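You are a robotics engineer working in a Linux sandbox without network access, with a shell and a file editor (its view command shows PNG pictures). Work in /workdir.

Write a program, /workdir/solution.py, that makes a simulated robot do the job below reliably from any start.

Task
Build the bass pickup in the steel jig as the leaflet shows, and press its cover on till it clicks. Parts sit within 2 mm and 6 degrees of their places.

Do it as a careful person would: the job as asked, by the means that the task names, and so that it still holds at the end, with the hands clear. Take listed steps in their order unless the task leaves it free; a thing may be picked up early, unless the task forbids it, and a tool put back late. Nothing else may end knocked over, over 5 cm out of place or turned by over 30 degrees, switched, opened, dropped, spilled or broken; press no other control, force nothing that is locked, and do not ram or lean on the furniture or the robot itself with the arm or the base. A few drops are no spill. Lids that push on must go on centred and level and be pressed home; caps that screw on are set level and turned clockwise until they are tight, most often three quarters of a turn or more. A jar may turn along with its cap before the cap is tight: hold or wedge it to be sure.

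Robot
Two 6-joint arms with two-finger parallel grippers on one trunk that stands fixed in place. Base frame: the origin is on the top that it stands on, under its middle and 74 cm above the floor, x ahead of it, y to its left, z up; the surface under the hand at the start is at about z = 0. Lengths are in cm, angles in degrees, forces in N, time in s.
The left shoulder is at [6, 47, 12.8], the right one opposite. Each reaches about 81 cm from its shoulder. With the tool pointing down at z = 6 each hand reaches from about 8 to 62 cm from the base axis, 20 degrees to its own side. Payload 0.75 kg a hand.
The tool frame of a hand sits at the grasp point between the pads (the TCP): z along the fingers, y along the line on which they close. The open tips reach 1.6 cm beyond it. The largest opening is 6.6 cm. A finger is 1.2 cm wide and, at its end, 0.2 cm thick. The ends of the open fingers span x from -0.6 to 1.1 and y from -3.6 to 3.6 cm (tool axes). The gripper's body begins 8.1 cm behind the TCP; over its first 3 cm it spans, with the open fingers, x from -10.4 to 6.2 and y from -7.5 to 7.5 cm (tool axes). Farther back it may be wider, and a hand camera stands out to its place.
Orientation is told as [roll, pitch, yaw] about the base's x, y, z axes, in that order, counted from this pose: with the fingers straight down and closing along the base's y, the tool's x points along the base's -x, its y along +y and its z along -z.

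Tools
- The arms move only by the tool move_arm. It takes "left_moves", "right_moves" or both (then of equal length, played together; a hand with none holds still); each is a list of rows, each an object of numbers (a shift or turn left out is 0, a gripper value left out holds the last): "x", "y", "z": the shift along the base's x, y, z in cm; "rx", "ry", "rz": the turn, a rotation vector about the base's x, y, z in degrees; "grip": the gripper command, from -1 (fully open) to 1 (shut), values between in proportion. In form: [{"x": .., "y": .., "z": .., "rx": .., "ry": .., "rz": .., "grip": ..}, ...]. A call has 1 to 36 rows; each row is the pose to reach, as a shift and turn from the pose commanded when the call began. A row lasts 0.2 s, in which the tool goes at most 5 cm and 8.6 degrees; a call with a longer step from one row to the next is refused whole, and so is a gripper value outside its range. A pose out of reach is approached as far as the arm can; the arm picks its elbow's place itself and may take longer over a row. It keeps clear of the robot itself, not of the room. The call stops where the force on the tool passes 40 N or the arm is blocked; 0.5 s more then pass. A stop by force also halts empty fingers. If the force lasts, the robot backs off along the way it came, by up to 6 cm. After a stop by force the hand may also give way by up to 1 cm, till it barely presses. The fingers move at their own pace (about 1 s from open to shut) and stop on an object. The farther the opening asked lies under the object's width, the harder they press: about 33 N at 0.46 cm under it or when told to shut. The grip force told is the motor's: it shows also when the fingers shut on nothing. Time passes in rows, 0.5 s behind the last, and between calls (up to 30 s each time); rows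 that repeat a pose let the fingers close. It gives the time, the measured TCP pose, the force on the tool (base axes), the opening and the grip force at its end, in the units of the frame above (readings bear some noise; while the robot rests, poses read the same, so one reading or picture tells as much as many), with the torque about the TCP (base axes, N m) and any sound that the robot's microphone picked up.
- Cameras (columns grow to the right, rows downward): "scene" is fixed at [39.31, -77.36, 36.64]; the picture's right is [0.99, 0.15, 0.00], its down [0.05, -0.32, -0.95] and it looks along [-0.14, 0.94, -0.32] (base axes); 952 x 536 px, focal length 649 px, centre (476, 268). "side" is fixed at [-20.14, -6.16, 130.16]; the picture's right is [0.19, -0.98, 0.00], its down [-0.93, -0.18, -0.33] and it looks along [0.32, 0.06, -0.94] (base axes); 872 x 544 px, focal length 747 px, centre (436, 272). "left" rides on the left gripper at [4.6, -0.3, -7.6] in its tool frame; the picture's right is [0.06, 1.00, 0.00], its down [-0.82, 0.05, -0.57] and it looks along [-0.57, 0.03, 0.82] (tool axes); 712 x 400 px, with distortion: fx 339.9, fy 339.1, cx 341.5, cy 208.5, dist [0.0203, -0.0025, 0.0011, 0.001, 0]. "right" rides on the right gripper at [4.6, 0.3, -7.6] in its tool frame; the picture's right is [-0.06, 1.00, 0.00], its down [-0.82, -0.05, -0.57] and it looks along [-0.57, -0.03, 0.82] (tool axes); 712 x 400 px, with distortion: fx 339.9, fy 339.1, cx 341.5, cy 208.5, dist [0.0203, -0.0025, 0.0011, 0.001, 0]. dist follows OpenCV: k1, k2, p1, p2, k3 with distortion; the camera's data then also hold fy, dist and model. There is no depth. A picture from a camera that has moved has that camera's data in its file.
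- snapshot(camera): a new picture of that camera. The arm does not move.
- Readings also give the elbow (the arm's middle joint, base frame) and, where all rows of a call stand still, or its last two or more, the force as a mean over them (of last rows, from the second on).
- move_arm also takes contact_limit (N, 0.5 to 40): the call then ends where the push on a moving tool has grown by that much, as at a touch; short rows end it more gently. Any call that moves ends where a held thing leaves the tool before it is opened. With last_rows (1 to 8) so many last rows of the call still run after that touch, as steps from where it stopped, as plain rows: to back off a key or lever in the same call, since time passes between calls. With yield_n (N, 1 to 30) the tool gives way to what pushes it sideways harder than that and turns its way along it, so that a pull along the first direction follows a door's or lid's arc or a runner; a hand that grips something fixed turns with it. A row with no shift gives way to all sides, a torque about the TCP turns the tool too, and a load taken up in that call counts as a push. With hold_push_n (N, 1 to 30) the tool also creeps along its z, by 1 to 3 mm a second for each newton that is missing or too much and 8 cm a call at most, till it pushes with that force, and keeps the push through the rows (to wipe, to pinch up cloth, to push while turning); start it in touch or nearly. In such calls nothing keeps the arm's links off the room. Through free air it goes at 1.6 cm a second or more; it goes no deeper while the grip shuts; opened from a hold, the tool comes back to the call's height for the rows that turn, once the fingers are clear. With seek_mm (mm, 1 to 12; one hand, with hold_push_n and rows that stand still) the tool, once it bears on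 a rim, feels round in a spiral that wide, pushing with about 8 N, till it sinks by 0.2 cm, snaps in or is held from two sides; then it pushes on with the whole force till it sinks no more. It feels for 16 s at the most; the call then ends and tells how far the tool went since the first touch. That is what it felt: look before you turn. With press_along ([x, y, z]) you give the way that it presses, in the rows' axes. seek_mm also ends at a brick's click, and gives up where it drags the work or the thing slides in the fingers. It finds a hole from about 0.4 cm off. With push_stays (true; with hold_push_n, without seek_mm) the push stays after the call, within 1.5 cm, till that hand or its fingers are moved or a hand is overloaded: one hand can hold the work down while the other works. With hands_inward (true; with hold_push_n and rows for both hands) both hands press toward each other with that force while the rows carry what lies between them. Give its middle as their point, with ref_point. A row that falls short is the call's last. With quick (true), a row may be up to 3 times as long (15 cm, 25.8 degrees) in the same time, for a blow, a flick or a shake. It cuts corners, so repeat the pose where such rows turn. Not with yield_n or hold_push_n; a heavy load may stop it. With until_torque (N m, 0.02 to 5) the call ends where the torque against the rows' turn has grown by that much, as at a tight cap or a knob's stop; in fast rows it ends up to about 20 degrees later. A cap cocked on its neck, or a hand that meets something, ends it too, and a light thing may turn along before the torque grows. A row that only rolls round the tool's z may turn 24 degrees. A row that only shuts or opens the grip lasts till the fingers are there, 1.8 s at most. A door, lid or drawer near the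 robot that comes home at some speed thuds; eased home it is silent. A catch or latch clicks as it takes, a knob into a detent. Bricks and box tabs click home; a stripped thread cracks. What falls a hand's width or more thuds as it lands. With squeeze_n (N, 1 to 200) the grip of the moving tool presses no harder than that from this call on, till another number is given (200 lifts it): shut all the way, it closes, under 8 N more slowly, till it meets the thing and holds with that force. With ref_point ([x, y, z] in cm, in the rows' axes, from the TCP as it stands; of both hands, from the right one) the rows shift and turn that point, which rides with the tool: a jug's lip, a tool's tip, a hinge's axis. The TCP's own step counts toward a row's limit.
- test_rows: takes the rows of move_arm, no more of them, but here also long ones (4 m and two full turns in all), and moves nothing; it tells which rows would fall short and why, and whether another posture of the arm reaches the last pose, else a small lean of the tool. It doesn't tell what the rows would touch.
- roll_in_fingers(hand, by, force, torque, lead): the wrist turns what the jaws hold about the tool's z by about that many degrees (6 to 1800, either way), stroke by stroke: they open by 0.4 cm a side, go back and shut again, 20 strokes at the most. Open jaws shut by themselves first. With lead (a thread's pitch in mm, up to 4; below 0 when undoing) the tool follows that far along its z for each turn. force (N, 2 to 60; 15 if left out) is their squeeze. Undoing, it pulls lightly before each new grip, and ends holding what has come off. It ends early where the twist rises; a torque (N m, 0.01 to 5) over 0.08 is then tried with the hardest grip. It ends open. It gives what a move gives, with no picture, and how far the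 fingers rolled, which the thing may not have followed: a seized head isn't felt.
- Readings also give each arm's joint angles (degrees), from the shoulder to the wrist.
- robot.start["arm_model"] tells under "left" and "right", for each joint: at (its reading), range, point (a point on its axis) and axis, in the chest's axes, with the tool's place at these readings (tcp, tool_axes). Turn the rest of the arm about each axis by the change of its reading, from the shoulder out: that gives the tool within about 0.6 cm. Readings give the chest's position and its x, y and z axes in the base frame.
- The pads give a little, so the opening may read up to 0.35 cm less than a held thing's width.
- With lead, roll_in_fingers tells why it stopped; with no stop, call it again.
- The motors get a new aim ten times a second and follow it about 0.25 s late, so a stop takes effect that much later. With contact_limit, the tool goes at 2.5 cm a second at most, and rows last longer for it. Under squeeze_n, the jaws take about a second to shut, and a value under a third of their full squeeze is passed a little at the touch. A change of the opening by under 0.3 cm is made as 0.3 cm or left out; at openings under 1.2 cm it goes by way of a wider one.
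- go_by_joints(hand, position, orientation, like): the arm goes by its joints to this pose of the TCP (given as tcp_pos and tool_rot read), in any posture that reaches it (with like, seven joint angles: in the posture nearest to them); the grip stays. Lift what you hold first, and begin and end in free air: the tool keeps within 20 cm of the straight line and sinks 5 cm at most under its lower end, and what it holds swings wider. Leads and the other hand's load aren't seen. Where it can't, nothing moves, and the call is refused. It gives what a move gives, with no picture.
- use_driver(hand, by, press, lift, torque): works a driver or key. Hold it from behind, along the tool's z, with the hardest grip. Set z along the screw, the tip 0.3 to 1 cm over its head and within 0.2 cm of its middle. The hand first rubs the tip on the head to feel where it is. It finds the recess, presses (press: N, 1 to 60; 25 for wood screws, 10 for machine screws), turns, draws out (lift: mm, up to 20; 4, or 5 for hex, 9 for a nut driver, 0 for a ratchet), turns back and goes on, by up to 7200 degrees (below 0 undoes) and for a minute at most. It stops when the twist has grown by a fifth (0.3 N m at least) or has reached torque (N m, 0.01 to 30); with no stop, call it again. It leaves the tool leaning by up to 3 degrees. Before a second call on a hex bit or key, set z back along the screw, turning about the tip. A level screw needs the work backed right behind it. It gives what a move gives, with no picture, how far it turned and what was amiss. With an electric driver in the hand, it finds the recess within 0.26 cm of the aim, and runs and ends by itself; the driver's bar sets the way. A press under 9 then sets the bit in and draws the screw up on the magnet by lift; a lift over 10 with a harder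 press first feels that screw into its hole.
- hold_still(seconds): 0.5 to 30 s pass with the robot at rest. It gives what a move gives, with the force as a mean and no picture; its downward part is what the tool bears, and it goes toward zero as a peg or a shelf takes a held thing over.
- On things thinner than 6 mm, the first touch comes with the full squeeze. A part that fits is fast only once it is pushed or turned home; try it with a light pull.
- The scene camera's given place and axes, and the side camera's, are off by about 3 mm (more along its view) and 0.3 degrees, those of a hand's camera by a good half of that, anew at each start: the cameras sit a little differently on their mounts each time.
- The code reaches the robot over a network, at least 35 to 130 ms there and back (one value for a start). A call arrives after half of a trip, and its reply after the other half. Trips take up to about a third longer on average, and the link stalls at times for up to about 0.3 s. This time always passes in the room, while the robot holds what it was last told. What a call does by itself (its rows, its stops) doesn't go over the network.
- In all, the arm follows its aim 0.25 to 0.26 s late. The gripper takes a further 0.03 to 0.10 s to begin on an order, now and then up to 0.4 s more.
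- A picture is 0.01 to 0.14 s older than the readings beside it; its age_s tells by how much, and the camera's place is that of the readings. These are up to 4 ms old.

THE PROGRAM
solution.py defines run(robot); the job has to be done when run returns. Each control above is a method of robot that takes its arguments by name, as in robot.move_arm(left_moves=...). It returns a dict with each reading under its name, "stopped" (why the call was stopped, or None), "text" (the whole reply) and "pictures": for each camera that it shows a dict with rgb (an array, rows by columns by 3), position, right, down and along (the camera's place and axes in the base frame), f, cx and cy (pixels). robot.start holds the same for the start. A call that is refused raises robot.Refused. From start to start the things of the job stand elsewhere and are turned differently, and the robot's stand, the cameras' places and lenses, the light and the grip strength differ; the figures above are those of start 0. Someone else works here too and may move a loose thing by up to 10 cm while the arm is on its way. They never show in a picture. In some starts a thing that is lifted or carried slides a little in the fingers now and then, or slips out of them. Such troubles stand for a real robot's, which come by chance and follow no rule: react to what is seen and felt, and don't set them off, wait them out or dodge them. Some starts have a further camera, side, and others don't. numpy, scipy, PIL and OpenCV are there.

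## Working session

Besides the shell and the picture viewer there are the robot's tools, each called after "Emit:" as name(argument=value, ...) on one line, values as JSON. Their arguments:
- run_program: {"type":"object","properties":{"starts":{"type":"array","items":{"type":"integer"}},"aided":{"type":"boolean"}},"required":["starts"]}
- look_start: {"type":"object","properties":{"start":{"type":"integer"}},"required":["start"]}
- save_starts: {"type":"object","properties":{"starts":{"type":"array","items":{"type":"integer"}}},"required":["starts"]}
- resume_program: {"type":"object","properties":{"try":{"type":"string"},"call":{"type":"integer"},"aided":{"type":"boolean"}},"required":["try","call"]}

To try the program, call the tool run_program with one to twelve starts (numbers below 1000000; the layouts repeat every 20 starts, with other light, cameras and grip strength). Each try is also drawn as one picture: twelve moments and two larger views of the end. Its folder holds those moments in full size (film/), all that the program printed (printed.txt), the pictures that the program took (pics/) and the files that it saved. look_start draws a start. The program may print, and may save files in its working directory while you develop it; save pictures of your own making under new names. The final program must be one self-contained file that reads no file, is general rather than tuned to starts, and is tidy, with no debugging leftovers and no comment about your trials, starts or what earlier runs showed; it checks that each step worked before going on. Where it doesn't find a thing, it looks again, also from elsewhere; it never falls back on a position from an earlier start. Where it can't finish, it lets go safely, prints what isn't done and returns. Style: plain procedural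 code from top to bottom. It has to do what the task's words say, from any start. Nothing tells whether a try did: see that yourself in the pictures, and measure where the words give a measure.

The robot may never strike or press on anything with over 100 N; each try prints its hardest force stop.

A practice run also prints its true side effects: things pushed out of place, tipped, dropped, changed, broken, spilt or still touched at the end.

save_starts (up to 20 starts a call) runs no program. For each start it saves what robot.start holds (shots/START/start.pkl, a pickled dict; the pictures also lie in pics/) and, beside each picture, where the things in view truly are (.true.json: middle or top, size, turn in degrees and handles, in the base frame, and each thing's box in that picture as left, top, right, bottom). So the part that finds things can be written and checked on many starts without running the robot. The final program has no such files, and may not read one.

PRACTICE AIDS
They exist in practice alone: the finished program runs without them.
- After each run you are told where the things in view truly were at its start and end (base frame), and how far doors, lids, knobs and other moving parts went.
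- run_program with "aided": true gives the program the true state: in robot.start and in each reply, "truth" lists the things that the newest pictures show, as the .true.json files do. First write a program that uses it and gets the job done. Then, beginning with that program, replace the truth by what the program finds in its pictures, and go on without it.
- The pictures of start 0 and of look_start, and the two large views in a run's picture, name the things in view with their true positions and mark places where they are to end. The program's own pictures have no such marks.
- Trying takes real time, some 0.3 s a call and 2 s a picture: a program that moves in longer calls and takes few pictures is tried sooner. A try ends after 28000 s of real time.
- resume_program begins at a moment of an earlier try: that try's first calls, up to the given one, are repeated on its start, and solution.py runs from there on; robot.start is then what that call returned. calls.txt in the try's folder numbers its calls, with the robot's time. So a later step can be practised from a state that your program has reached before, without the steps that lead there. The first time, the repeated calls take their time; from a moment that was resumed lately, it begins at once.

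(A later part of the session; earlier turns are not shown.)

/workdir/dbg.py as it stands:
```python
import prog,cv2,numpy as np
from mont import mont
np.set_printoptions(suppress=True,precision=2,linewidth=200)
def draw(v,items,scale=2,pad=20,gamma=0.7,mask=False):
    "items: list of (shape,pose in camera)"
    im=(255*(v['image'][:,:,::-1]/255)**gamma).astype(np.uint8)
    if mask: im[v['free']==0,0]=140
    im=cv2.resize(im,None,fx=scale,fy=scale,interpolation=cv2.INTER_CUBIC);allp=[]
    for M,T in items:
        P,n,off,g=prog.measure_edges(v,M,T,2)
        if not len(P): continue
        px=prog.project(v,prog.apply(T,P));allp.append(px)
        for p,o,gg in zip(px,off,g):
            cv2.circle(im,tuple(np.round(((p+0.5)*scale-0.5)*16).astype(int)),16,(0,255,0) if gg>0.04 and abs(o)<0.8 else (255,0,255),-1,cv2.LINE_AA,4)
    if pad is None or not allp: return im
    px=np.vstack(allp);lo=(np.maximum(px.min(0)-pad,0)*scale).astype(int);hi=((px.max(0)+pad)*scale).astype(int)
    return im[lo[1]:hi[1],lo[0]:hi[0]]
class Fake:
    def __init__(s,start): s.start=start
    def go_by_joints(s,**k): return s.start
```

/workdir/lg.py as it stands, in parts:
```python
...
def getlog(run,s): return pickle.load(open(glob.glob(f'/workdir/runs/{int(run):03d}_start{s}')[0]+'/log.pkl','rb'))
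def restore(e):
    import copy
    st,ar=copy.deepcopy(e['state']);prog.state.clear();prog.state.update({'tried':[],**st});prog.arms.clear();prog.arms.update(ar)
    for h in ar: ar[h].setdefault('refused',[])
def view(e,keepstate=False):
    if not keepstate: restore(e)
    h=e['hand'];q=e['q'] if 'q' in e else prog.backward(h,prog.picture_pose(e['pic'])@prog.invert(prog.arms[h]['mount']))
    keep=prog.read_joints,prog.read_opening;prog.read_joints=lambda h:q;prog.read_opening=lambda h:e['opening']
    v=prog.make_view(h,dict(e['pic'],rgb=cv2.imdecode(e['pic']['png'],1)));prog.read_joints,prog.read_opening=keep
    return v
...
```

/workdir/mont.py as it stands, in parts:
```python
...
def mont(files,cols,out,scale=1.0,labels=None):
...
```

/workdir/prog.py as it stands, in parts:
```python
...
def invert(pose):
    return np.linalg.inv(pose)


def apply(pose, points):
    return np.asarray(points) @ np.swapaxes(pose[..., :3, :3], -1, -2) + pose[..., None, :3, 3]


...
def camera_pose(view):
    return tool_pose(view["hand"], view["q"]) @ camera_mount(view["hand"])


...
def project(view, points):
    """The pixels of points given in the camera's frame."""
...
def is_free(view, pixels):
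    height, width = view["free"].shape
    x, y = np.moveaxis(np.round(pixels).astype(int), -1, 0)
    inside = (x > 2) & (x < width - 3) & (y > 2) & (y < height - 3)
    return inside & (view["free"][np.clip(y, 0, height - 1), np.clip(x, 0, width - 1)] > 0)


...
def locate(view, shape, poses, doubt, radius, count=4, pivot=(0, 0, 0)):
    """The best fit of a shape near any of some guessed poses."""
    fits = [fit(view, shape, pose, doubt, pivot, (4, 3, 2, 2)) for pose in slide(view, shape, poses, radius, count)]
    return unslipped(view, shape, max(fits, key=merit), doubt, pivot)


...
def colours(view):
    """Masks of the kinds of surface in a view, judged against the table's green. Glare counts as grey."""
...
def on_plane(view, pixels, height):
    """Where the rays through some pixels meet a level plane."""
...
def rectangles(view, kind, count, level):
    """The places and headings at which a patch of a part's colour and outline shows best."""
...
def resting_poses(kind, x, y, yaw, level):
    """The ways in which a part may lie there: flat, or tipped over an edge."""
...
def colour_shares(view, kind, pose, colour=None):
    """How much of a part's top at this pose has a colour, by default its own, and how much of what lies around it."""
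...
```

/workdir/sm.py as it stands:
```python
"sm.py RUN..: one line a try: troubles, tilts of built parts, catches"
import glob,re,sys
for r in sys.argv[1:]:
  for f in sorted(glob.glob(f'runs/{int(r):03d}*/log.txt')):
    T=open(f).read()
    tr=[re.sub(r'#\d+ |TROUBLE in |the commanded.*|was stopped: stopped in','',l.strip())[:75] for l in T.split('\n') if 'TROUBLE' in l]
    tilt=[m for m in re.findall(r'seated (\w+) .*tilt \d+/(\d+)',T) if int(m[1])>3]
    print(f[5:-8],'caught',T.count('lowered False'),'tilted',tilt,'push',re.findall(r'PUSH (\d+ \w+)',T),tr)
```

Emit:
run_program(starts=[206,213,216,203,204,205,207,209,210,212], aided=true)

```text
start 206: the program ran to its end; ended at 1044 s after 557 calls; force stops 0; side effects: none; picture: runs/067_start206/film.png
truly, at the start (base frame, cm): base plate middle [29.8, 26.3, 1.6], turned -157.0 degrees; ferrite bar middle [7.7, 16.7, 2.0], turned -89.0 degrees; wound coil middle [14.2, 26.4, 1.4], turned -111.0 degrees; ferrite bar middle [12.3, 16.7, 2.0], turned -89.0 degrees; wound coil middle [25.6, 15.7, 1.6], turned -153.0 degrees; pole piece middle [23.5, -14.2, 1.8], turned -178.0 degrees; pole piece middle [1.2, -30.5, 0.9], turned -130.0 degrees; pole piece middle [4.1, -34.4, 0.9], turned -47.0 degrees; pole piece middle [10.3, -34.0, 0.9], turned 85.0 degrees; pole piece middle [18.5, -14.3, 1.8], turned -152.0 degrees; pole piece middle [21.5, -29.7, 1.8], turned -86.0 degrees; pole piece middle [28.5, -17.0, 1.8], turned -84.0 degrees; pole piece middle [18.5, -31.2, 0.5], turned -175.0 degrees; pickup cover middle [23.1, -21.6, 2.1], turned -89.0 degrees; leaflet middle [42.5, -2.0, 13.3], turned -90.0 degrees; steel pickup jig middle [15.0, -2.0, 1.0], turned -90.0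 degrees
truly, at the end (base frame, cm): base plate middle [15.0, -2.0, 2.6], turned 90.0 degrees; ferrite bar middle [13.8, -2.1, 2.4], turned -90.0 degrees; wound coil middle [13.8, -2.0, 3.5], turned 90.0 degrees; ferrite bar middle [16.2, -2.0, 2.4], turned -90.0 degrees; wound coil middle [16.2, -2.1, 3.5], turned 90.0 degrees; pole piece middle [13.9, -2.9, 3.7], turned 79.0 degrees; pole piece middle [16.2, -4.8, 3.7], turned 120.0 degrees; pole piece middle [16.2, -3.0, 3.7], turned -166.0 degrees; pole piece middle [16.2, -1.2, 3.7], turned -86.0 degrees; pole piece middle [13.9, -1.1, 3.7], turned 130.0 degrees; pole piece middle [13.8, 0.7, 3.7], turned -148.0 degrees; pole piece middle [13.9, -4.7, 3.7], turned 105.0 degrees; pole piece middle [18.5, -31.2, 0.5], turned -175.0 degrees; pickup cover middle [23.1, -21.6, 2.1], turned -89.0 degrees; pole board middle [17.1, -21.7, 0.7], turned -89.0 degrees; coil board middle [17.5, 16.8, 0.8], turned -89.0 degrees
the bar is held so that the fingers have no room
the left arm cannot reach there
Not done: fitting pole 8, fitting cover 1, pressing the cover home
end t 1044.4 real 1005 built 12 calls 557 pics 200

start 213: the program ran to its end; ended at 878 s after 487 calls; force stops 0; side effects: none; picture: runs/067_start213/film.png
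truly, at the start (base frame, cm): base plate middle [26.6, 28.1, 1.8], turned -88.0 degrees; ferrite bar middle [8.0, 27.3, 2.0], turned -88.0 degrees; wound coil middle [28.9, 36.9, 1.5], turned -157.0 degrees; ferrite bar middle [12.6, 27.5, 2.0], turned -88.0 degrees; wound coil middle [20.8, 27.8, 1.6], turned -88.0 degrees; pole piece middle [15.8, -21.9, 0.9], turned 131.0 degrees; pole piece middle [0.8, -20.3, 0.9], turned 49.0 degrees; pole piece middle [2.3, -16.7, 0.9], turned -101.0 degrees; pole piece middle [10.3, -25.1, 0.9], turned 7.0 degrees; pole piece middle [16.7, -14.4, 1.8], turned -115.0 degrees; pole piece middle [17.1, -17.8, 1.8], turned -83.0 degrees; pole piece middle [24.3, -20.0, 1.8], turned 41.0 degrees; pole piece middle [15.0, -4.2, 1.8], turned 118.0 degrees; pickup cover middle [24.7, -12.3, 2.1], turned -176.0 degrees; leaflet middle [42.8, 11.1, 13.3], turned -91.0 degrees; pole board middle [17.0, -12.5, 0.7], turned -90.0 degrees
truly, at the end (base frame, cm): base plate middle [15.0, 8.0, 2.6], turned -90.0 degrees; ferrite bar middle [13.9, 8.0, 2.4], turned -90.0 degrees; wound coil middle [13.9, 8.1, 3.5], turned -90.0 degrees; ferrite bar middle [16.1, 8.0, 2.4], turned 90.0 degrees; wound coil middle [16.2, 8.1, 3.5], turned 90.0 degrees; pole piece middle [16.2, 7.2, 3.7], turned -7.0 degrees; pole piece middle [13.9, 10.8, 3.7], turned -1.0 degrees; pole piece middle [13.9, 9.0, 3.7], turned -150.0 degrees; pole piece middle [16.2, 9.0, 3.7], turned -45.0 degrees; pole piece middle [13.9, 7.2, 3.7], turned 130.0 degrees; pole piece middle [13.9, 5.4, 3.7], turned 163.0 degrees; pole piece middle [16.2, 5.4, 3.7], turned 178.0 degrees; pole piece middle [16.2, 10.8, 3.7], turned 137.0 degrees; pickup cover middle [24.7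, -12.3, 2.1], turned -176.0 degrees; coil board middle [17.8, 27.7, 0.8], turned -88.0 degrees; pole board middle [17.0, -12.5, 0.7], turned -90.0 degrees
Not done: fitting cover 1, pressing the cover home
end t 877.8 real 884 built 13 calls 487 pics 174

start 216: the program ran to its end; ended at 799 s after 442 calls; force stops 0; side effects: none; picture: runs/067_start216/film.png
truly, at the start (base frame, cm): base plate middle [25.8, 23.5, 1.8], turned -90.0 degrees; ferrite bar middle [7.2, 23.5, 2.0], turned -90.0 degrees; wound coil middle [30.1, 30.8, 1.5], turned -180.0 degrees; ferrite bar middle [11.8, 23.5, 2.0], turned -90.0 degrees; wound coil middle [18.6, 15.4, 1.6], turned -14.0 degrees; pole piece middle [14.2, -16.6, 1.8], turned -174.0 degrees; pole piece middle [10.0, -32.4, 0.9], turned -32.0 degrees; pole piece middle [2.0, -25.6, 0.9], turned 45.0 degrees; pole piece middle [5.8, -28.7, 0.9], turned 153.0 degrees; pole piece middle [17.9, -13.2, 1.8], turned -151.0 degrees; pole piece middle [17.1, -9.1, 1.8], turned -98.0 degrees; pole piece middle [25.2, -22.4, 1.8], turned -103.0 degrees; pole piece middle [28.2, -22.3, 1.8], turned -157.0 degrees; pickup cover middle [23.6, -15.2, 2.1], turned -87.0 degrees; leaflet middle [42.7, 3.3, 13.3], turned -90.0 degrees; steel pickup jig middle [15.0, 3.0, 1.0], turned -90.0 degrees
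truly, at the end (base frame, cm): base plate middle [15.0, 3.0, 2.6], turned 90.0 degrees; ferrite bar middle [13.8, 2.9, 2.4], turned 90.0 degrees; wound coil middle [16.1, 2.9, 3.5], turned 90.0 degrees; ferrite bar middle [16.1, 3.0, 2.4], turned -90.0 degrees; wound coil middle [13.8, 3.0, 3.5], turned 90.0 degrees; pole piece middle [13.8, 2.1, 3.7], turned 136.0 degrees; pole piece middle [16.1, 5.6, 3.7], turned -89.0 degrees; pole piece middle [16.1, 2.0, 3.7], turned -32.0 degrees; pole piece middle [16.1, 3.8, 3.7], turned 108.0 degrees; pole piece middle [13.8, 5.7, 3.7], turned 163.0 degrees; pole piece middle [16.1, 0.2, 3.7], turned -152.0 degrees; pole piece middle [13.8, 0.3, 3.7], turned -74.0 degrees; pole piece middle [13.8, 3.9, 3.7], turned 43.0 degrees; pickup cover middle [15.0, 3.0, 3.2], turned -90.0 degrees; coil board middle [17.0, 23.5, 0.8], turned -90.0 degrees; pole board middle [17.5, -15.6, 0.7], turned -87.0 degrees
the bar is held so that the fingers have no room
The pickup is built and its cover has clicked home.
end t 799.3 real 816 built 14 calls 442 pics 143

start 203: the program ran to its end; ended at 827 s after 441 calls; force stops 0; side effects: none; picture: runs/067_start203/film.png
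truly, at the start (base frame, cm): base plate middle [32.5, 32.4, 1.7], turned 58.0 degrees; ferrite bar middle [12.2, 23.5, 2.0], turned -90.0 degrees; wound coil middle [20.2, 23.5, 1.6], turned -90.0 degrees; ferrite bar middle [16.8, 23.5, 2.0], turned -90.0 degrees; wound coil middle [25.0, 23.5, 1.6], turned -90.0 degrees; pole piece middle [25.9, -10.9, 1.8], turned 54.0 degrees; pole piece middle [3.4, -21.8, 0.9], turned -176.0 degrees; pole piece middle [8.8, -18.9, 0.9], turned -172.0 degrees; pole piece middle [2.4, -28.8, 0.9], turned 8.0 degrees; pole piece middle [22.3, -24.7, 1.8], turned -62.0 degrees; pole piece middle [27.9, -7.2, 0.5], turned -1.0 degrees; pole piece middle [11.6, -9.5, 1.8], turned 22.0 degrees; pole piece middle [27.2, -25.1, 1.8], turned -106.0 degrees; pickup cover middle [33.6, -25.6, 1.8], turned 89.0 degrees; leaflet middle [47.5, 3.0, 13.3], turned -90.0 degrees; pole board middle [23.2, -16.6, 0.7], turned -91.0 degrees
truly, at the end (base frame, cm): base plate middle [20.0, 3.0, 2.6], turned 90.0 degrees; ferrite bar middle [18.9, 3.1, 2.4], turned -90.0 degrees; wound coil middle [21.1, 3.0, 3.5], turned -90.0 degrees; ferrite bar middle [21.1, 3.0, 2.4], turned 90.0 degrees; wound coil middle [18.9, 3.0, 3.5], turned -90.0 degrees; pole piece middle [18.9, 0.4, 3.7], turned 61.0 degrees; pole piece middle [21.1, 2.1, 3.7], turned 93.0 degrees; pole piece middle [21.1, 0.3, 3.7], turned 92.0 degrees; pole piece middle [21.1, 4.0, 3.7], turned -90.0 degrees; pole piece middle [18.9, 4.0, 3.7], turned -122.0 degrees; pole piece middle [21.1, 5.8, 3.7], turned -46.0 degrees; pole piece middle [18.9, 2.2, 3.7], turned 88.0 degrees; pole piece middle [18.9, 5.8, 3.7], turned 179.0 degrees; pickup cover middle [20.0, 3.0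, 3.2], turned 90.0 degrees; coil board middle [22.0, 23.5, 0.8], turned -90.0 degrees; pole board middle [23.2, -16.6, 0.7], turned -91.0 degrees
The pickup is built and its cover has clicked home.
end t 826.6 real 838 built 14 calls 441 pics 138

start 204: the program ran to its end; ended at 806 s after 434 calls; force stops 0; side effects: none; picture: runs/067_start204/film.png
truly, at the start (base frame, cm): base plate middle [26.0, 31.9, 1.8], turned 1.0 degrees; ferrite bar middle [12.2, 23.5, 2.0], turned -90.0 degrees; wound coil middle [28.9, 14.3, 1.3], turned 17.0 degrees; ferrite bar middle [16.8, 23.5, 2.0], turned -90.0 degrees; wound coil middle [25.0, 23.5, 1.6], turned -90.0 degrees; pole piece middle [17.4, -22.2, 1.8], turned 129.0 degrees; pole piece middle [8.6, -28.6, 0.9], turned 4.0 degrees; pole piece middle [4.4, -22.1, 0.9], turned 33.0 degrees; pole piece middle [11.6, -17.0, 1.8], turned -178.0 degrees; pole piece middle [21.5, -14.4, 1.8], turned -82.0 degrees; pole piece middle [28.3, -8.1, 0.5], turned 175.0 degrees; pole piece middle [22.8, -9.6, 1.8], turned -105.0 degrees; pole piece middle [35.2, -21.2, 0.9], turned -64.0 degrees; pickup cover middle [24.6, -20.0, 2.1], turned 1.0 degrees; leaflet middle [46.5, 4.1, 13.3], turned -91.0 degrees; coil board middle [22.0, 23.5, 0.8], turned -90.0 degrees
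truly, at the end (base frame, cm): base plate middle [20.0, 3.0, 2.6], turned 90.0 degrees; ferrite bar middle [21.1, 3.0, 2.4], turned -90.0 degrees; wound coil middle [21.1, 3.0, 3.5], turned -90.0 degrees; ferrite bar middle [18.8, 3.0, 2.4], turned 90.0 degrees; wound coil middle [18.8, 3.0, 3.4], turned 90.0 degrees; pole piece middle [21.1, 0.3, 3.7], turned -149.0 degrees; pole piece middle [18.8, 3.9, 3.7], turned -117.0 degrees; pole piece middle [18.8, 5.7, 3.7], turned -58.0 degrees; pole piece middle [18.8, 2.1, 3.7], turned 90.0 degrees; pole piece middle [18.8, 0.3, 3.7], turned -66.0 degrees; pole piece middle [21.1, 5.7, 3.7], turned -87.0 degrees; pole piece middle [21.1, 2.1, 3.7], turned -15.0 degrees; pole piece middle [21.1, 3.9, 3.7], turned 94.0 degrees; pickup cover middle [20.0, 3.0, 3.2], turned 90.0 degrees; coil board middle [22.0, 23.5, 0.8], turned -90.0 degrees; pole board middle [20.4, -17.1, 0.7], turned -95.0 degrees
the pole is not where it was
The pickup is built and its cover has clicked home.
end t 806.1 real 827 built 14 calls 434 pics 135

start 205: the program ran to its end; ended at 834 s after 461 calls; force stops 0; side effects: none; picture: runs/067_start205/film.png
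truly, at the start (base frame, cm): base plate middle [43.4, 25.0, 1.8], turned 34.0 degrees; ferrite bar middle [22.2, 18.5, 2.0], turned -90.0 degrees; wound coil middle [26.3, 11.1, 1.6], turned 150.0 degrees; ferrite bar middle [26.8, 18.5, 2.0], turned -90.0 degrees; wound coil middle [38.1, 13.3, 1.6], turned 95.0 degrees; pole piece middle [25.8, -31.7, 0.9], turned -94.0 degrees; pole piece middle [24.3, -29.0, 1.8], turned 68.0 degrees; pole piece middle [16.2, -30.3, 0.9], turned -176.0 degrees; pole piece middle [23.6, -35.3, 0.9], turned -5.0 degrees; pole piece middle [26.3, -13.0, 0.9], turned -123.0 degrees; pole piece middle [32.8, -17.7, 1.8], turned 81.0 degrees; pole piece middle [33.5, -14.8, 1.8], turned 43.0 degrees; pole piece middle [31.4, -21.7, 1.8], turned -137.0 degrees; pickup cover middle [41.0, -27.8, 2.1], turned 0.0 degrees; pole board middle [32.0, -22.5, 0.7], turned -90.0 degrees; steel pickup jig middle [30.0, -2.0, 1.0], turned -90.0 degrees
truly, at the end (base frame, cm): base plate middle [30.0, -2.0, 2.6], turned 90.0 degrees; ferrite bar middle [28.9, -2.0, 2.4], turned -90.0 degrees; wound coil middle [31.2, -1.9, 3.5], turned -90.0 degrees; ferrite bar middle [31.2, -2.0, 2.4], turned -90.0 degrees; wound coil middle [28.9, -2.0, 3.5], turned -90.0 degrees; pole piece middle [31.2, -2.9, 3.7], turned 63.0 degrees; pole piece middle [28.9, 0.8, 3.7], turned -28.0 degrees; pole piece middle [31.3, -1.0, 3.7], turned 31.0 degrees; pole piece middle [31.2, -4.6, 3.7], turned 91.0 degrees; pole piece middle [31.3, 0.8, 3.7], turned 58.0 degrees; pole piece middle [28.9, -2.9, 3.7], turned 174.0 degrees; pole piece middle [29.0, -4.6, 3.7], turned 126.0 degrees; pole piece middle [28.9, -1.1, 3.7], turned -51.0 degrees; pickup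 cover middle [30.0, -2.0, 3.2], turned 90.0 degrees; pole board middle [32.0, -22.5, 0.7], turned -90.0 degrees; coil board middle [32.0, 18.5, 0.8], turned -90.0 degrees
The pickup is built and its cover has clicked home.
end t 833.6 real 891 built 14 calls 461 pics 148

start 207: the program ran to its end; ended at 921 s after 483 calls; force stops 0; side effects: none; picture: runs/067_start207/film.png
truly, at the start (base frame, cm): base plate middle [42.5, 21.0, 1.8], turned 104.0 degrees; ferrite bar middle [22.2, 28.5, 2.0], turned -90.0 degrees; wound coil middle [30.2, 28.5, 1.6], turned -90.0 degrees; ferrite bar middle [26.8, 28.5, 2.0], turned -90.0 degrees; wound coil middle [40.7, 36.0, 1.6], turned 39.0 degrees; pole piece middle [28.5, -16.6, 1.8], turned -160.0 degrees; pole piece middle [18.7, -17.8, 0.5], turned -96.0 degrees; pole piece middle [25.7, -11.0, 1.8], turned -103.0 degrees; pole piece middle [15.0, -17.4, 0.9], turned 43.0 degrees; pole piece middle [33.6, -17.2, 1.8], turned -112.0 degrees; pole piece middle [20.3, -8.0, 1.8], turned 19.0 degrees; pole piece middle [37.6, -21.9, 0.5], turned 179.0 degrees; pole piece middle [26.9, -19.7, 1.8], turned -82.0 degrees; pickup cover middle [35.7, -8.7, 2.1], turned -143.0 degrees; coil board middle [32.0, 28.5, 0.8], turned -90.0 degrees; steel pickup jig middle [30.0, 8.0, 1.0], turned -90.0 degrees
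truly, at the end (base frame, cm): base plate middle [30.0, 8.0, 2.6], turned 90.0 degrees; ferrite bar middle [28.9, 7.9, 2.4], turned -90.0 degrees; wound coil middle [28.9, 8.0, 3.5], turned -90.0 degrees; ferrite bar middle [31.2, 8.0, 2.4], turned -90.0 degrees; wound coil middle [31.2, 8.0, 3.5], turned 90.0 degrees; pole piece middle [28.9, 8.9, 3.7], turned 112.0 degrees; pole piece middle [31.2, 8.9, 3.7], turned -151.0 degrees; pole piece middle [28.9, 7.1, 3.7], turned 168.0 degrees; pole piece middle [31.2, 7.1, 3.7], turned -49.0 degrees; pole piece middle [28.9, 10.7, 3.7], turned 151.0 degrees; pole piece middle [31.2, 5.3, 3.7], turned -68.0 degrees; pole piece middle [31.2, 10.7, 3.7], turned 121.0 degrees; pole piece middle [28.9, 5.3, 3.7], turned -179.0 degrees; pickup cover middle [30.0, 8.0, 3.2], turned -90.0 degrees; coil board middle [32.0, 28.5, 0.8], turned -90.0 degrees; pole board middle [32.4, -12.1, 0.7], turned -92.0 degrees
The pickup is built and its cover has clicked home.
end t 921.1 real 901 built 14 calls 483 pics 145

start 209: the program ran to its end; ended at 761 s after 404 calls; force stops 0; side effects: none; picture: runs/067_start209/film.png
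truly, at the start (base frame, cm): base plate middle [32.2, 25.3, 1.8], turned -4.0 degrees; ferrite bar middle [17.2, 18.5, 2.0], turned -90.0 degrees; wound coil middle [21.3, 28.0, 1.1], turned 0.0 degrees; ferrite bar middle [21.8, 18.5, 2.0], turned -90.0 degrees; wound coil middle [18.2, 11.0, 1.6], turned 25.0 degrees; pole piece middle [28.0, -12.9, 0.9], turned 77.0 degrees; pole piece middle [11.3, -20.7, 0.9], turned -59.0 degrees; pole piece middle [10.6, -25.1, 0.9], turned -22.0 degrees; pole piece middle [20.0, -35.1, 0.9], turned 32.0 degrees; pole piece middle [40.3, -14.2, 0.9], turned -160.0 degrees; pole piece middle [29.5, -29.7, 1.8], turned 11.0 degrees; pole piece middle [25.6, -30.2, 1.8], turned -87.0 degrees; pole piece middle [38.6, -28.5, 1.8], turned 141.0 degrees; pickup cover middle [29.9, -20.4, 2.1], turned -70.0 degrees; pole board middle [27.0, -22.5, 0.7], turned -90.0 degrees; steel pickup jig middle [25.0, -2.0, 1.0], turned -90.0 degrees
truly, at the end (base frame, cm): base plate middle [25.0, -2.0, 2.6], turned 90.0 degrees; ferrite bar middle [26.2, -2.0, 2.4], turned -90.0 degrees; wound coil middle [23.9, -1.9, 3.5], turned 90.0 degrees; ferrite bar middle [23.9, -1.9, 2.4], turned -90.0 degrees; wound coil middle [26.2, -1.9, 3.5], turned 90.0 degrees; pole piece middle [23.9, 0.8, 3.7], turned 81.0 degrees; pole piece middle [26.2, 0.8, 3.7], turned 30.0 degrees; pole piece middle [26.2, -1.0, 3.7], turned 55.0 degrees; pole piece middle [26.2, -2.8, 3.7], turned 71.0 degrees; pole piece middle [26.2, -4.6, 3.7], turned 121.0 degrees; pole piece middle [24.0, -2.9, 3.7], turned 96.0 degrees; pole piece middle [23.9, -4.7, 3.7], turned 0.0 degrees; pole piece middle [24.0, -1.1, 3.7], turned 152.0 degrees; pickup cover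 middle [25.0, -2.0, 3.2], turned 90.0 degrees; pole board middle [27.0, -22.5, 0.7], turned -90.0 degrees; coil board middle [27.0, 18.5, 0.8], turned -90.0 degrees
The pickup is built and its cover has clicked home.
end t 760.3 real 763 built 14 calls 404 pics 132

start 210: the program ran to its end; ended at 94 s after 54 calls; force stops 0; side effects: none; picture: runs/067_start210/film.png
truly, at the start (base frame, cm): base plate middle [47.7, 26.9, 1.8], turned -91.0 degrees; ferrite bar middle [27.6, 27.3, 2.0], turned -91.0 degrees; wound coil middle [26.9, 37.4, 1.3], turned 63.0 degrees; ferrite bar middle [32.2, 27.2, 2.0], turned -91.0 degrees; wound coil middle [37.6, 22.1, 1.6], turned 74.0 degrees; pole piece middle [25.2, -2.7, 0.5], turned 6.0 degrees; pole piece middle [18.4, -25.2, 0.9], turned 6.0 degrees; pole piece middle [25.5, -26.6, 0.9], turned -155.0 degrees; pole piece middle [21.9, -23.1, 0.9], turned -47.0 degrees; pole piece middle [35.5, -21.1, 0.5], turned 0.0 degrees; pole piece middle [37.5, -17.1, 1.8], turned -67.0 degrees; pole piece middle [49.5, -15.6, 1.8], turned -11.0 degrees; pole piece middle [41.5, -17.0, 1.8], turned 40.0 degrees; pickup cover middle [42.0, -7.0, 2.1], turned -141.0 degrees; coil board middle [37.4, 27.2, 0.8], turned -91.0 degrees; steel pickup jig middle [35.0, 8.0, 1.0], turned -90.0 degrees
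truly, at the end (base frame, cm): base plate middle [47.7, 26.9, 1.8], turned -91.0 degrees; ferrite bar middle [27.6, 27.3, 2.0], turned -91.0 degrees; wound coil middle [26.9, 37.4, 1.3], turned 63.0 degrees; ferrite bar middle [32.2, 27.2, 2.0], turned -91.0 degrees; wound coil middle [37.6, 22.1, 1.6], turned 74.0 degrees; pole piece middle [25.2, -2.7, 0.5], turned 6.0 degrees; pole piece middle [18.4, -25.2, 0.9], turned 6.0 degrees; pole piece middle [25.5, -26.6, 0.9], turned -155.0 degrees; pole piece middle [21.9, -23.1, 0.9], turned -47.0 degrees; pole piece middle [35.5, -21.1, 0.5], turned 0.0 degrees; pole piece middle [37.5, -17.1, 1.8], turned -67.0 degrees; pole piece middle [49.5, -15.6, 1.8], turned -11.0 degrees; pole piece middle [41.5, -17.0, 1.8], turned 40.0 degrees; pickup cover middle [42.0, -7.0, 2.1], turned -141.0 degrees; coil board middle [37.4, 27.2, 0.8], turned -91.0 degrees; pole board middle [37.8, -10.9, 0.7], turned -84.0 degrees
  return _methods._mean(a, axis=axis, dtype=dtype,
  ret = um.true_divide(
/workdir/harness.py:153: RuntimeWarning: invalid value encountered in cast
  im=p['rgb'].astype(np.float32);return dict(p,rgb=np.where(im>252,im,np.clip((im+6)*s.g[h]-6,0,255)).round().astype(np.uint8))
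the right camera cannot make out the jig and its own fingers
Not done: fitting plate 1, fitting bar 1, fitting bar 2, fitting coil 1, fitting coil 2, fitting pole 1, fitting pole 2, fitting pole 3, fitting pole 4, fitting pole 5, fitting pole 6, fitting pole 7, fitting pole 8, fitting cover 1, pressing the cover home
end t 93.7 real 62 built 0 calls 54 pics 22

start 212: the program ran to its end; ended at 909 s after 455 calls; force stops 0; side effects: none; picture: runs/067_start212/film.png
truly, at the start (base frame, cm): base plate middle [18.4, 31.9, 1.6], turned -5.0 degrees; ferrite bar middle [17.9, 22.6, 2.0], turned -95.0 degrees; wound coil middle [31.1, 21.1, 1.6], turned 141.0 degrees; ferrite bar middle [22.5, 22.2, 2.0], turned -95.0 degrees; wound coil middle [38.6, 30.4, 1.3], turned 42.0 degrees; pole piece middle [40.6, -10.6, 0.9], turned -70.0 degrees; pole piece middle [15.1, -15.8, 1.8], turned 57.0 degrees; pole piece middle [13.3, -20.2, 0.9], turned -124.0 degrees; pole piece middle [10.1, -18.0, 0.9], turned -134.0 degrees; pole piece middle [22.1, -8.0, 0.5], turned 60.0 degrees; pole piece middle [38.0, -27.2, 0.9], turned -78.0 degrees; pole piece middle [29.0, -23.6, 1.8], turned -145.0 degrees; pole piece middle [13.4, -7.8, 0.5], turned 88.0 degrees; pickup cover middle [34.9, -15.4, 2.1], turned -99.0 degrees; steel pickup jig middle [25.0, 3.0, 1.0], turned -90.0 degrees; coil board middle [27.7, 21.7, 0.8], turned -95.0 degrees
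truly, at the end (base frame, cm): base plate middle [25.0, 3.0, 2.6], turned 90.0 degrees; ferrite bar middle [23.9, 3.0, 2.4], turned -90.0 degrees; wound coil middle [23.9, 3.0, 3.5], turned -90.0 degrees; ferrite bar middle [26.1, 3.1, 2.4], turned -90.0 degrees; wound coil middle [26.2, 3.0, 3.5], turned 90.0 degrees; pole piece middle [23.9, 0.3, 3.7], turned 149.0 degrees; pole piece middle [23.9, 2.1, 3.7], turned 147.0 degrees; pole piece middle [23.9, 3.9, 3.7], turned 136.0 degrees; pole piece middle [26.2, 5.8, 3.7], turned -135.0 degrees; pole piece middle [26.2, 4.0, 3.7], turned 165.0 degrees; pickup cover middle [25.0, 3.0, 3.2], turned -90.0 degrees; coil board middle [27.7, 21.7, 0.8], turned -95.0 degrees; pole board middle [27.0, -17.5, 0.7], turned -90.0 degrees; steel pickup jig middle [25.0, 3.0, 1.0], turned -90.0 degrees
The pickup is built and its cover has clicked home.
end t 908.6 real 886 built 14 calls 455 pics 138
```

```bash
cd /workdir; head -qn1 runs/067_*/log.txt; ls -d runs/067_*; python3 sm.py 67; cat > t87.py <<'EOF'
from lg import *
P=prog
def where(L,pt):
    out=[]
    for k,e in enumerate(L):
        if e['by'] not in ('sweep','look_at','approach'): continue
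        v=view(e);c=P.apply(P.invert(P.camera_pose(v)),np.array([pt]));px=P.project(v,c)
        if c[0,2]>3 and P.is_free(v,px)[0] and np.linalg.norm(c)<34: out.append((k,px[0].round().astype(int)))
    return out
if __name__=='__main__':
  ims=[];lab=[]
  for s,pt,col,R in ((206,[18.8,-31.2,0.5],'polished',40),(213,[25,-12.3,3.2],'pale',110)):
    L=getlog(67,s)
    for k,(cx,cy) in where(L,pt)[:8]:
        v=view(L[k]);m=P.colours(v)[col]*v['free']
        pad=lambda a:cv2.copyMakeBorder(a,R,R,R,R,cv2.BORDER_CONSTANT)[cy:cy+2*R,cx:cx+2*R]
        a=pad(v['image'].astype(np.uint8));b=pad(np.dstack([m*255]*3).astype(np.uint8))
        ims.append(cv2.resize(np.hstack([a,b]),(400,200),interpolation=cv2.INTER_NEAREST)[...,::-1].copy());lab.append(k)
        print(s,k,P.arms[v['hand']]['table tone'],v['image'][cy,cx])
  mont(ims,4,'/workdir/tmp/v.png',1,lab)
EOF
python3 t87.py
```

```text
0 TINT [((-0.29, -0.24, 5.0), [1.45, 1.57, 1.51]), ((-0.11, -0.26, 4.5), [1.07, 0.93, 0.83])]
0 TINT [((-0.11, -0.26, 5.15), [1.74, 1.55, 1.46]), ((-0.22, -0.18, 5.3), [1.66, 1.57, 1.53])]
0 TINT [((-0.35, -0.08, 5.15), [1.18, 1.32, 1.43]), ((-0.35, -0.08, 4.5), [0.62, 0.67, 0.64])]
0 TINT [((-0.35, -0.08, 4.5), [1.02, 1.19, 1.44]), ((-0.11, -0.26, 5.15), [1.52, 1.35, 1.3])]
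0 TINT [((-0.11, -0.26, 4.5), [0.86, 0.79, 0.74]), ((-0.35, -0.08, 5.15), [1.17, 1.37, 1.55])]
0 TINT [((-0.16, -0.13, 5.0), [1.31, 1.18, 1.2]), ((-0.22, -0.18, 5.3), [1.52, 1.44, 1.41])]
0 TINT [((-0.11, -0.26, 4.5), [1.07, 0.92, 0.82]), ((-0.16, -0.13, 5.0), [nan, nan, nan])]
0 TINT [((-0.16, -0.13, 5.0), [1.35, 1.31, 1.45]), ((-0.29, -0.24, 5.0), [1.02, 1.1, 1.04])]
0 TINT [((-0.35, -0.08, 5.15), [1.38, 1.57, 1.9]), ((-0.11, -0.26, 5.15), [1.67, 1.5, 1.46])]
0 TINT [((-0.35, -0.08, 4.5), [0.76, 0.85, 0.98]), ((-0.35, -0.08, 5.15), [1.21, 1.34, 1.51])]
runs/067_start203
runs/067_start204
runs/067_start205
runs/067_start206
runs/067_start207
runs/067_start209
runs/067_start210
runs/067_start212
runs/067_start213
runs/067_start216
067_start203 caught 0 tilted [] push ['22 snap'] []
067_start204 caught 0 tilted [] push ['22 snap'] ['608 v105 approach the pole is not where it was']
067_start205 caught 0 tilted [] push ['22 snap'] []
067_start206 caught 1 tilted [] push [] ['270 v53 release_height the bar is held so that the fingers have no room', '367 v66 insert the left arm cannot reach there']
067_start207 caught 0 tilted [] push ['22 snap'] []
067_start209 caught 0 tilted [] push ['22 snap'] []
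067_start210 caught 0 tilted [] push [] ['89 v21 survey the right camera cannot make out the jig and its own fingers']
067_start212 caught 0 tilted [] push ['22 snap'] []
067_start213 caught 0 tilted [] push [] []
067_start216 caught 0 tilted [] push ['22 snap'] ['202 v38 release_height the bar is held so that the fingers have no room']
206 8 [-0.1  -0.26  5.27] [133. 145. 113.]
206 12 [-0.1  -0.26  5.25] [85. 90. 70.]
206 13 [-0.1  -0.26  5.27] [146. 158. 123.]
206 105 [-0.1  -0.26  5.18] [255. 254. 253.]
206 106 [-0.1  -0.26  5.12] [255. 255. 254.]
206 138 [-0.1  -0.26  5.09] [255. 255. 255.]
206 139 [-0.1  -0.26  5.18] [255. 255. 253.]
206 140 [-0.11 -0.26  5.17] [255. 255. 254.]
213 9 [-0.11 -0.26  5.17] [255. 255. 228.]
213 10 [-0.11 -0.26  5.22] [34. 21.  7.]
213 11 [-0.11 -0.27  5.18] [255. 255. 255.]
213 12 [-0.12 -0.27  5.15] [255. 255. 255.]
213 13 [-0.11 -0.26  5.24] [255. 255. 255.]
213 64 [-0.12 -0.27  5.31] [255. 255. 220.]
213 95 [-0.11 -0.26  5.26] [255. 255. 246.]
213 96 [-0.11 -0.26  5.27] [255. 255. 250.]
```

View /workdir/tmp/v.png

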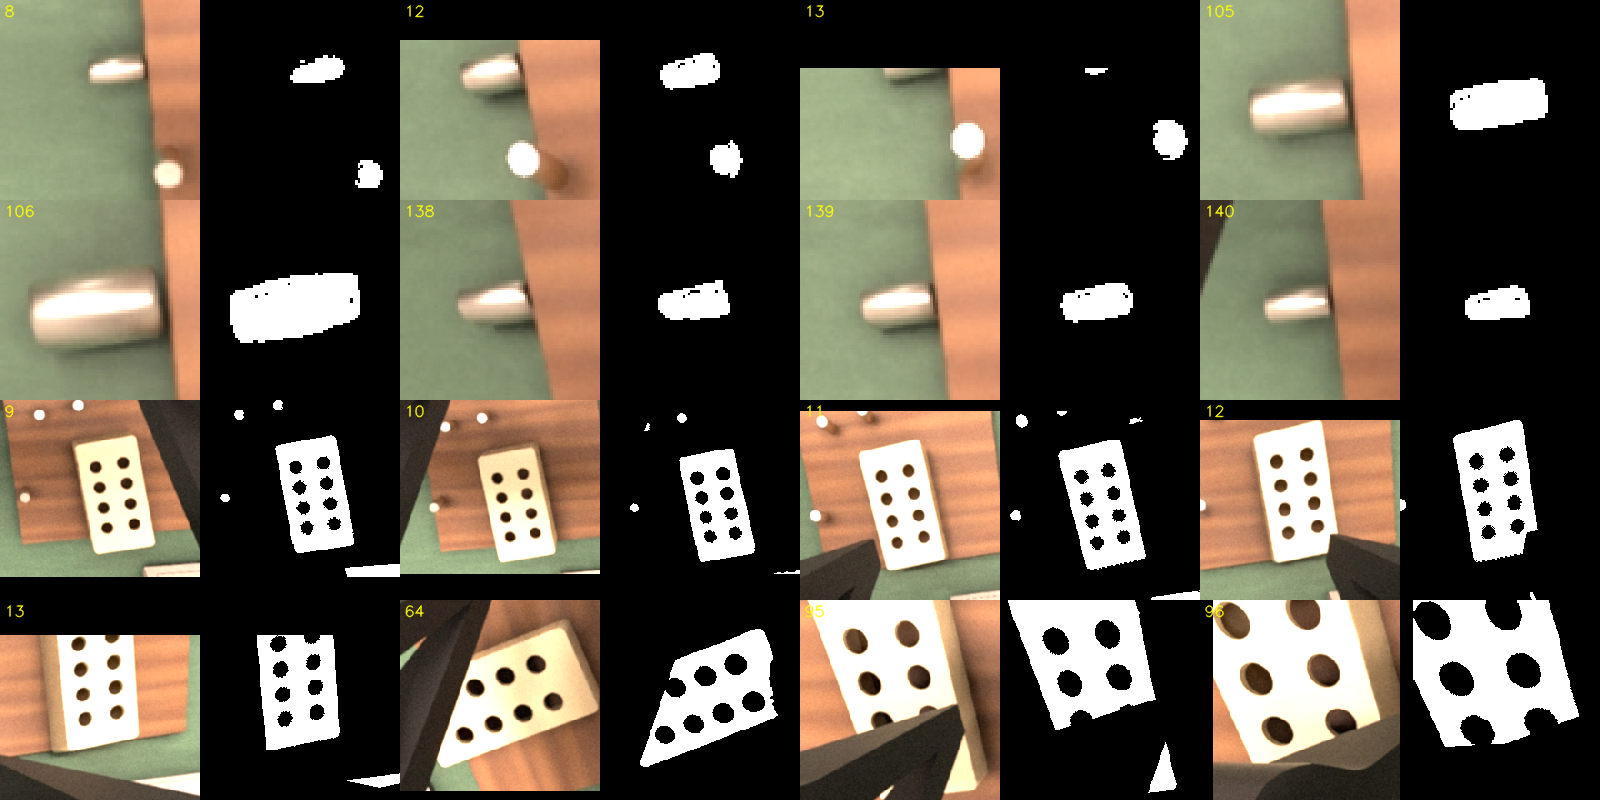

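```bash
cd /workdir; grep -h survey runs/067_start2{06,13}/log.txt | cut -c1-600; cat > t88.py <<'EOF'
from t87 import *
L=getlog(67,213)
for k in (9,10,11,12):
    restore(L[40]);v=view(L[k],True)
    print(k,P.rectangles(v,'cover',2,0),P.state['leaflet'])
    tc=P.invert(P.camera_pose(v))
    for x,y,yaw in P.rectangles(v,'cover',2,0):
        poses=[tc@p for p in P.resting_poses('cover',x,y,yaw,0)]
        m=P.locate(v,P.MODELS['cover'],poses,[1,1,.8,.25,.25,.2],int(np.clip(550/poses[0][2,3],14,44)),6,(0,0,2.3))
        print('  ',m['share'],m['count'],P.colour_shares(v,'cover',m['pose']),(P.camera_pose(v)@m['pose'])[:3,3])
L=getlog(67,206)
for k,(cx,cy) in where(L,[18.8,-31.2,0.5])[:8]:
    v=view(L[k]);mask=cv2.morphologyEx(P.colours(v)["polished"]*v["free"],cv2.MORPH_OPEN,np.ones((3,3)))
    _,lab,st,mid=cv2.connectedComponentsWithStats(mask);i=np.linalg.norm(mid-[cx,cy],axis=1).argmin()
    r,c=np.nonzero(lab==i);f=len(r)/(4*np.pi*np.sqrt(np.linalg.det(np.cov(r,c)+np.eye(2)/12)));l=v['image'][r,c].mean(1)
    pts=P.on_plane(v,np.c_[c,r],0.7)[:,:2];print(k,round(f,3),np.percentile(l,[10,25,50,90]).round(),2*np.sqrt(np.linalg.eigvalsh(np.cov(pts.T))))
EOF
python3 t88.py
```

```text
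 127 #64 v23 survey jig [15.35 -1.97 89.93] leaflet [ 33.2 -24.   20.5] [(array([17.88, 16.62]), 90, array([ 8.75, 12.5 ])), (array([ 17.63, -21.62]), 1, array([12.46,  8.56]))] [6, 6] co[ 23.5 -21.6   2.3]0.82 pl[30.3 26.2  1.3]0.90 co[14.7 26.5  1.6]0.90 co[26.  15.7  1.5]0.89 ba[ 8.1 16.8  1.8]0.86 ba[12.7 17.1  1.4]0.84 po[  4.4 -34.4   0.9]0.89 po[ 10.6 -34.    0.9]0.88 po[ 21.9 -29.7   1.8]0.92 po[  1.5 -30.5   0.9]0.91 po[ 18.9 -14.3   1.8]0.89 po[ 23.8 -14.2   1.8]0.93 po[ 28.9 -16.9   1.8]0.94
 111 #59 v22 survey jig [15.53  8.06 89.79] leaflet [ 23.5 -16.5  18. ] [(array([14.5 , 27.62]), 90, array([8.75, 8.88])), (array([ 14.12, -12.38]), 90, array([8.5 , 9.25]))] [5, 4] pl[27.  28.2  1.3]0.91 co[21.2 27.9  1.5]0.90 co[29.3 37.2  1.4]0.91 ba[ 8.4 27.4  1.8]0.85 ba[13.1 27.6  1.6]0.84 po[  2.6 -16.6   0.9]0.91 po[ 10.5 -25.1   0.9]0.89 po[ 24.7 -20.    1.2]0.92 po[  1.1 -20.2   0.9]0.85 po[ 17.1 -14.4   1.8]0.93 po[ 17.5 -17.8   1.7]0.93 po[15.4 -4.2  1.8]0.90
9 [(np.float64(13.75), np.float64(5.25), np.float64(90.0))] (np.float64(23.5), np.float64(-16.5), np.float64(18.0))
   0.3152277789866695 104 [np.float64(0.9354838709677419), np.float64(0.0)] [13.67  5.38  1.11]
10 [(np.float64(13.75), np.float64(9.75), np.float64(90.0))] (np.float64(23.5), np.float64(-16.5), np.float64(18.0))
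   0.4801643191733294 72 [np.float64(0.9375), np.float64(0.0)] [13.85  9.49  0.92]
11 [] (np.float64(23.5), np.float64(-16.5), np.float64(18.0))
12 [] (np.float64(23.5), np.float64(-16.5), np.float64(18.0))
8 0.968 [154. 175. 224. 255.] [0.4  0.91]
12 0.926 [152. 174. 210. 255.] [0.43 0.99]
13 0.868 [158. 164. 178. 197.] [0.1  0.33]
105 0.972 [150. 172. 211. 255.] [0.41 0.99]
106 0.979 [148. 165. 200. 255.] [0.4 1. ]
138 0.9 [137. 162. 189. 255.] [0.42 1.02]
139 0.935 [156. 183. 215. 255.] [0.42 0.97]
140 0.916 [129. 160. 196. 255.] [0.47 1.  ]
```

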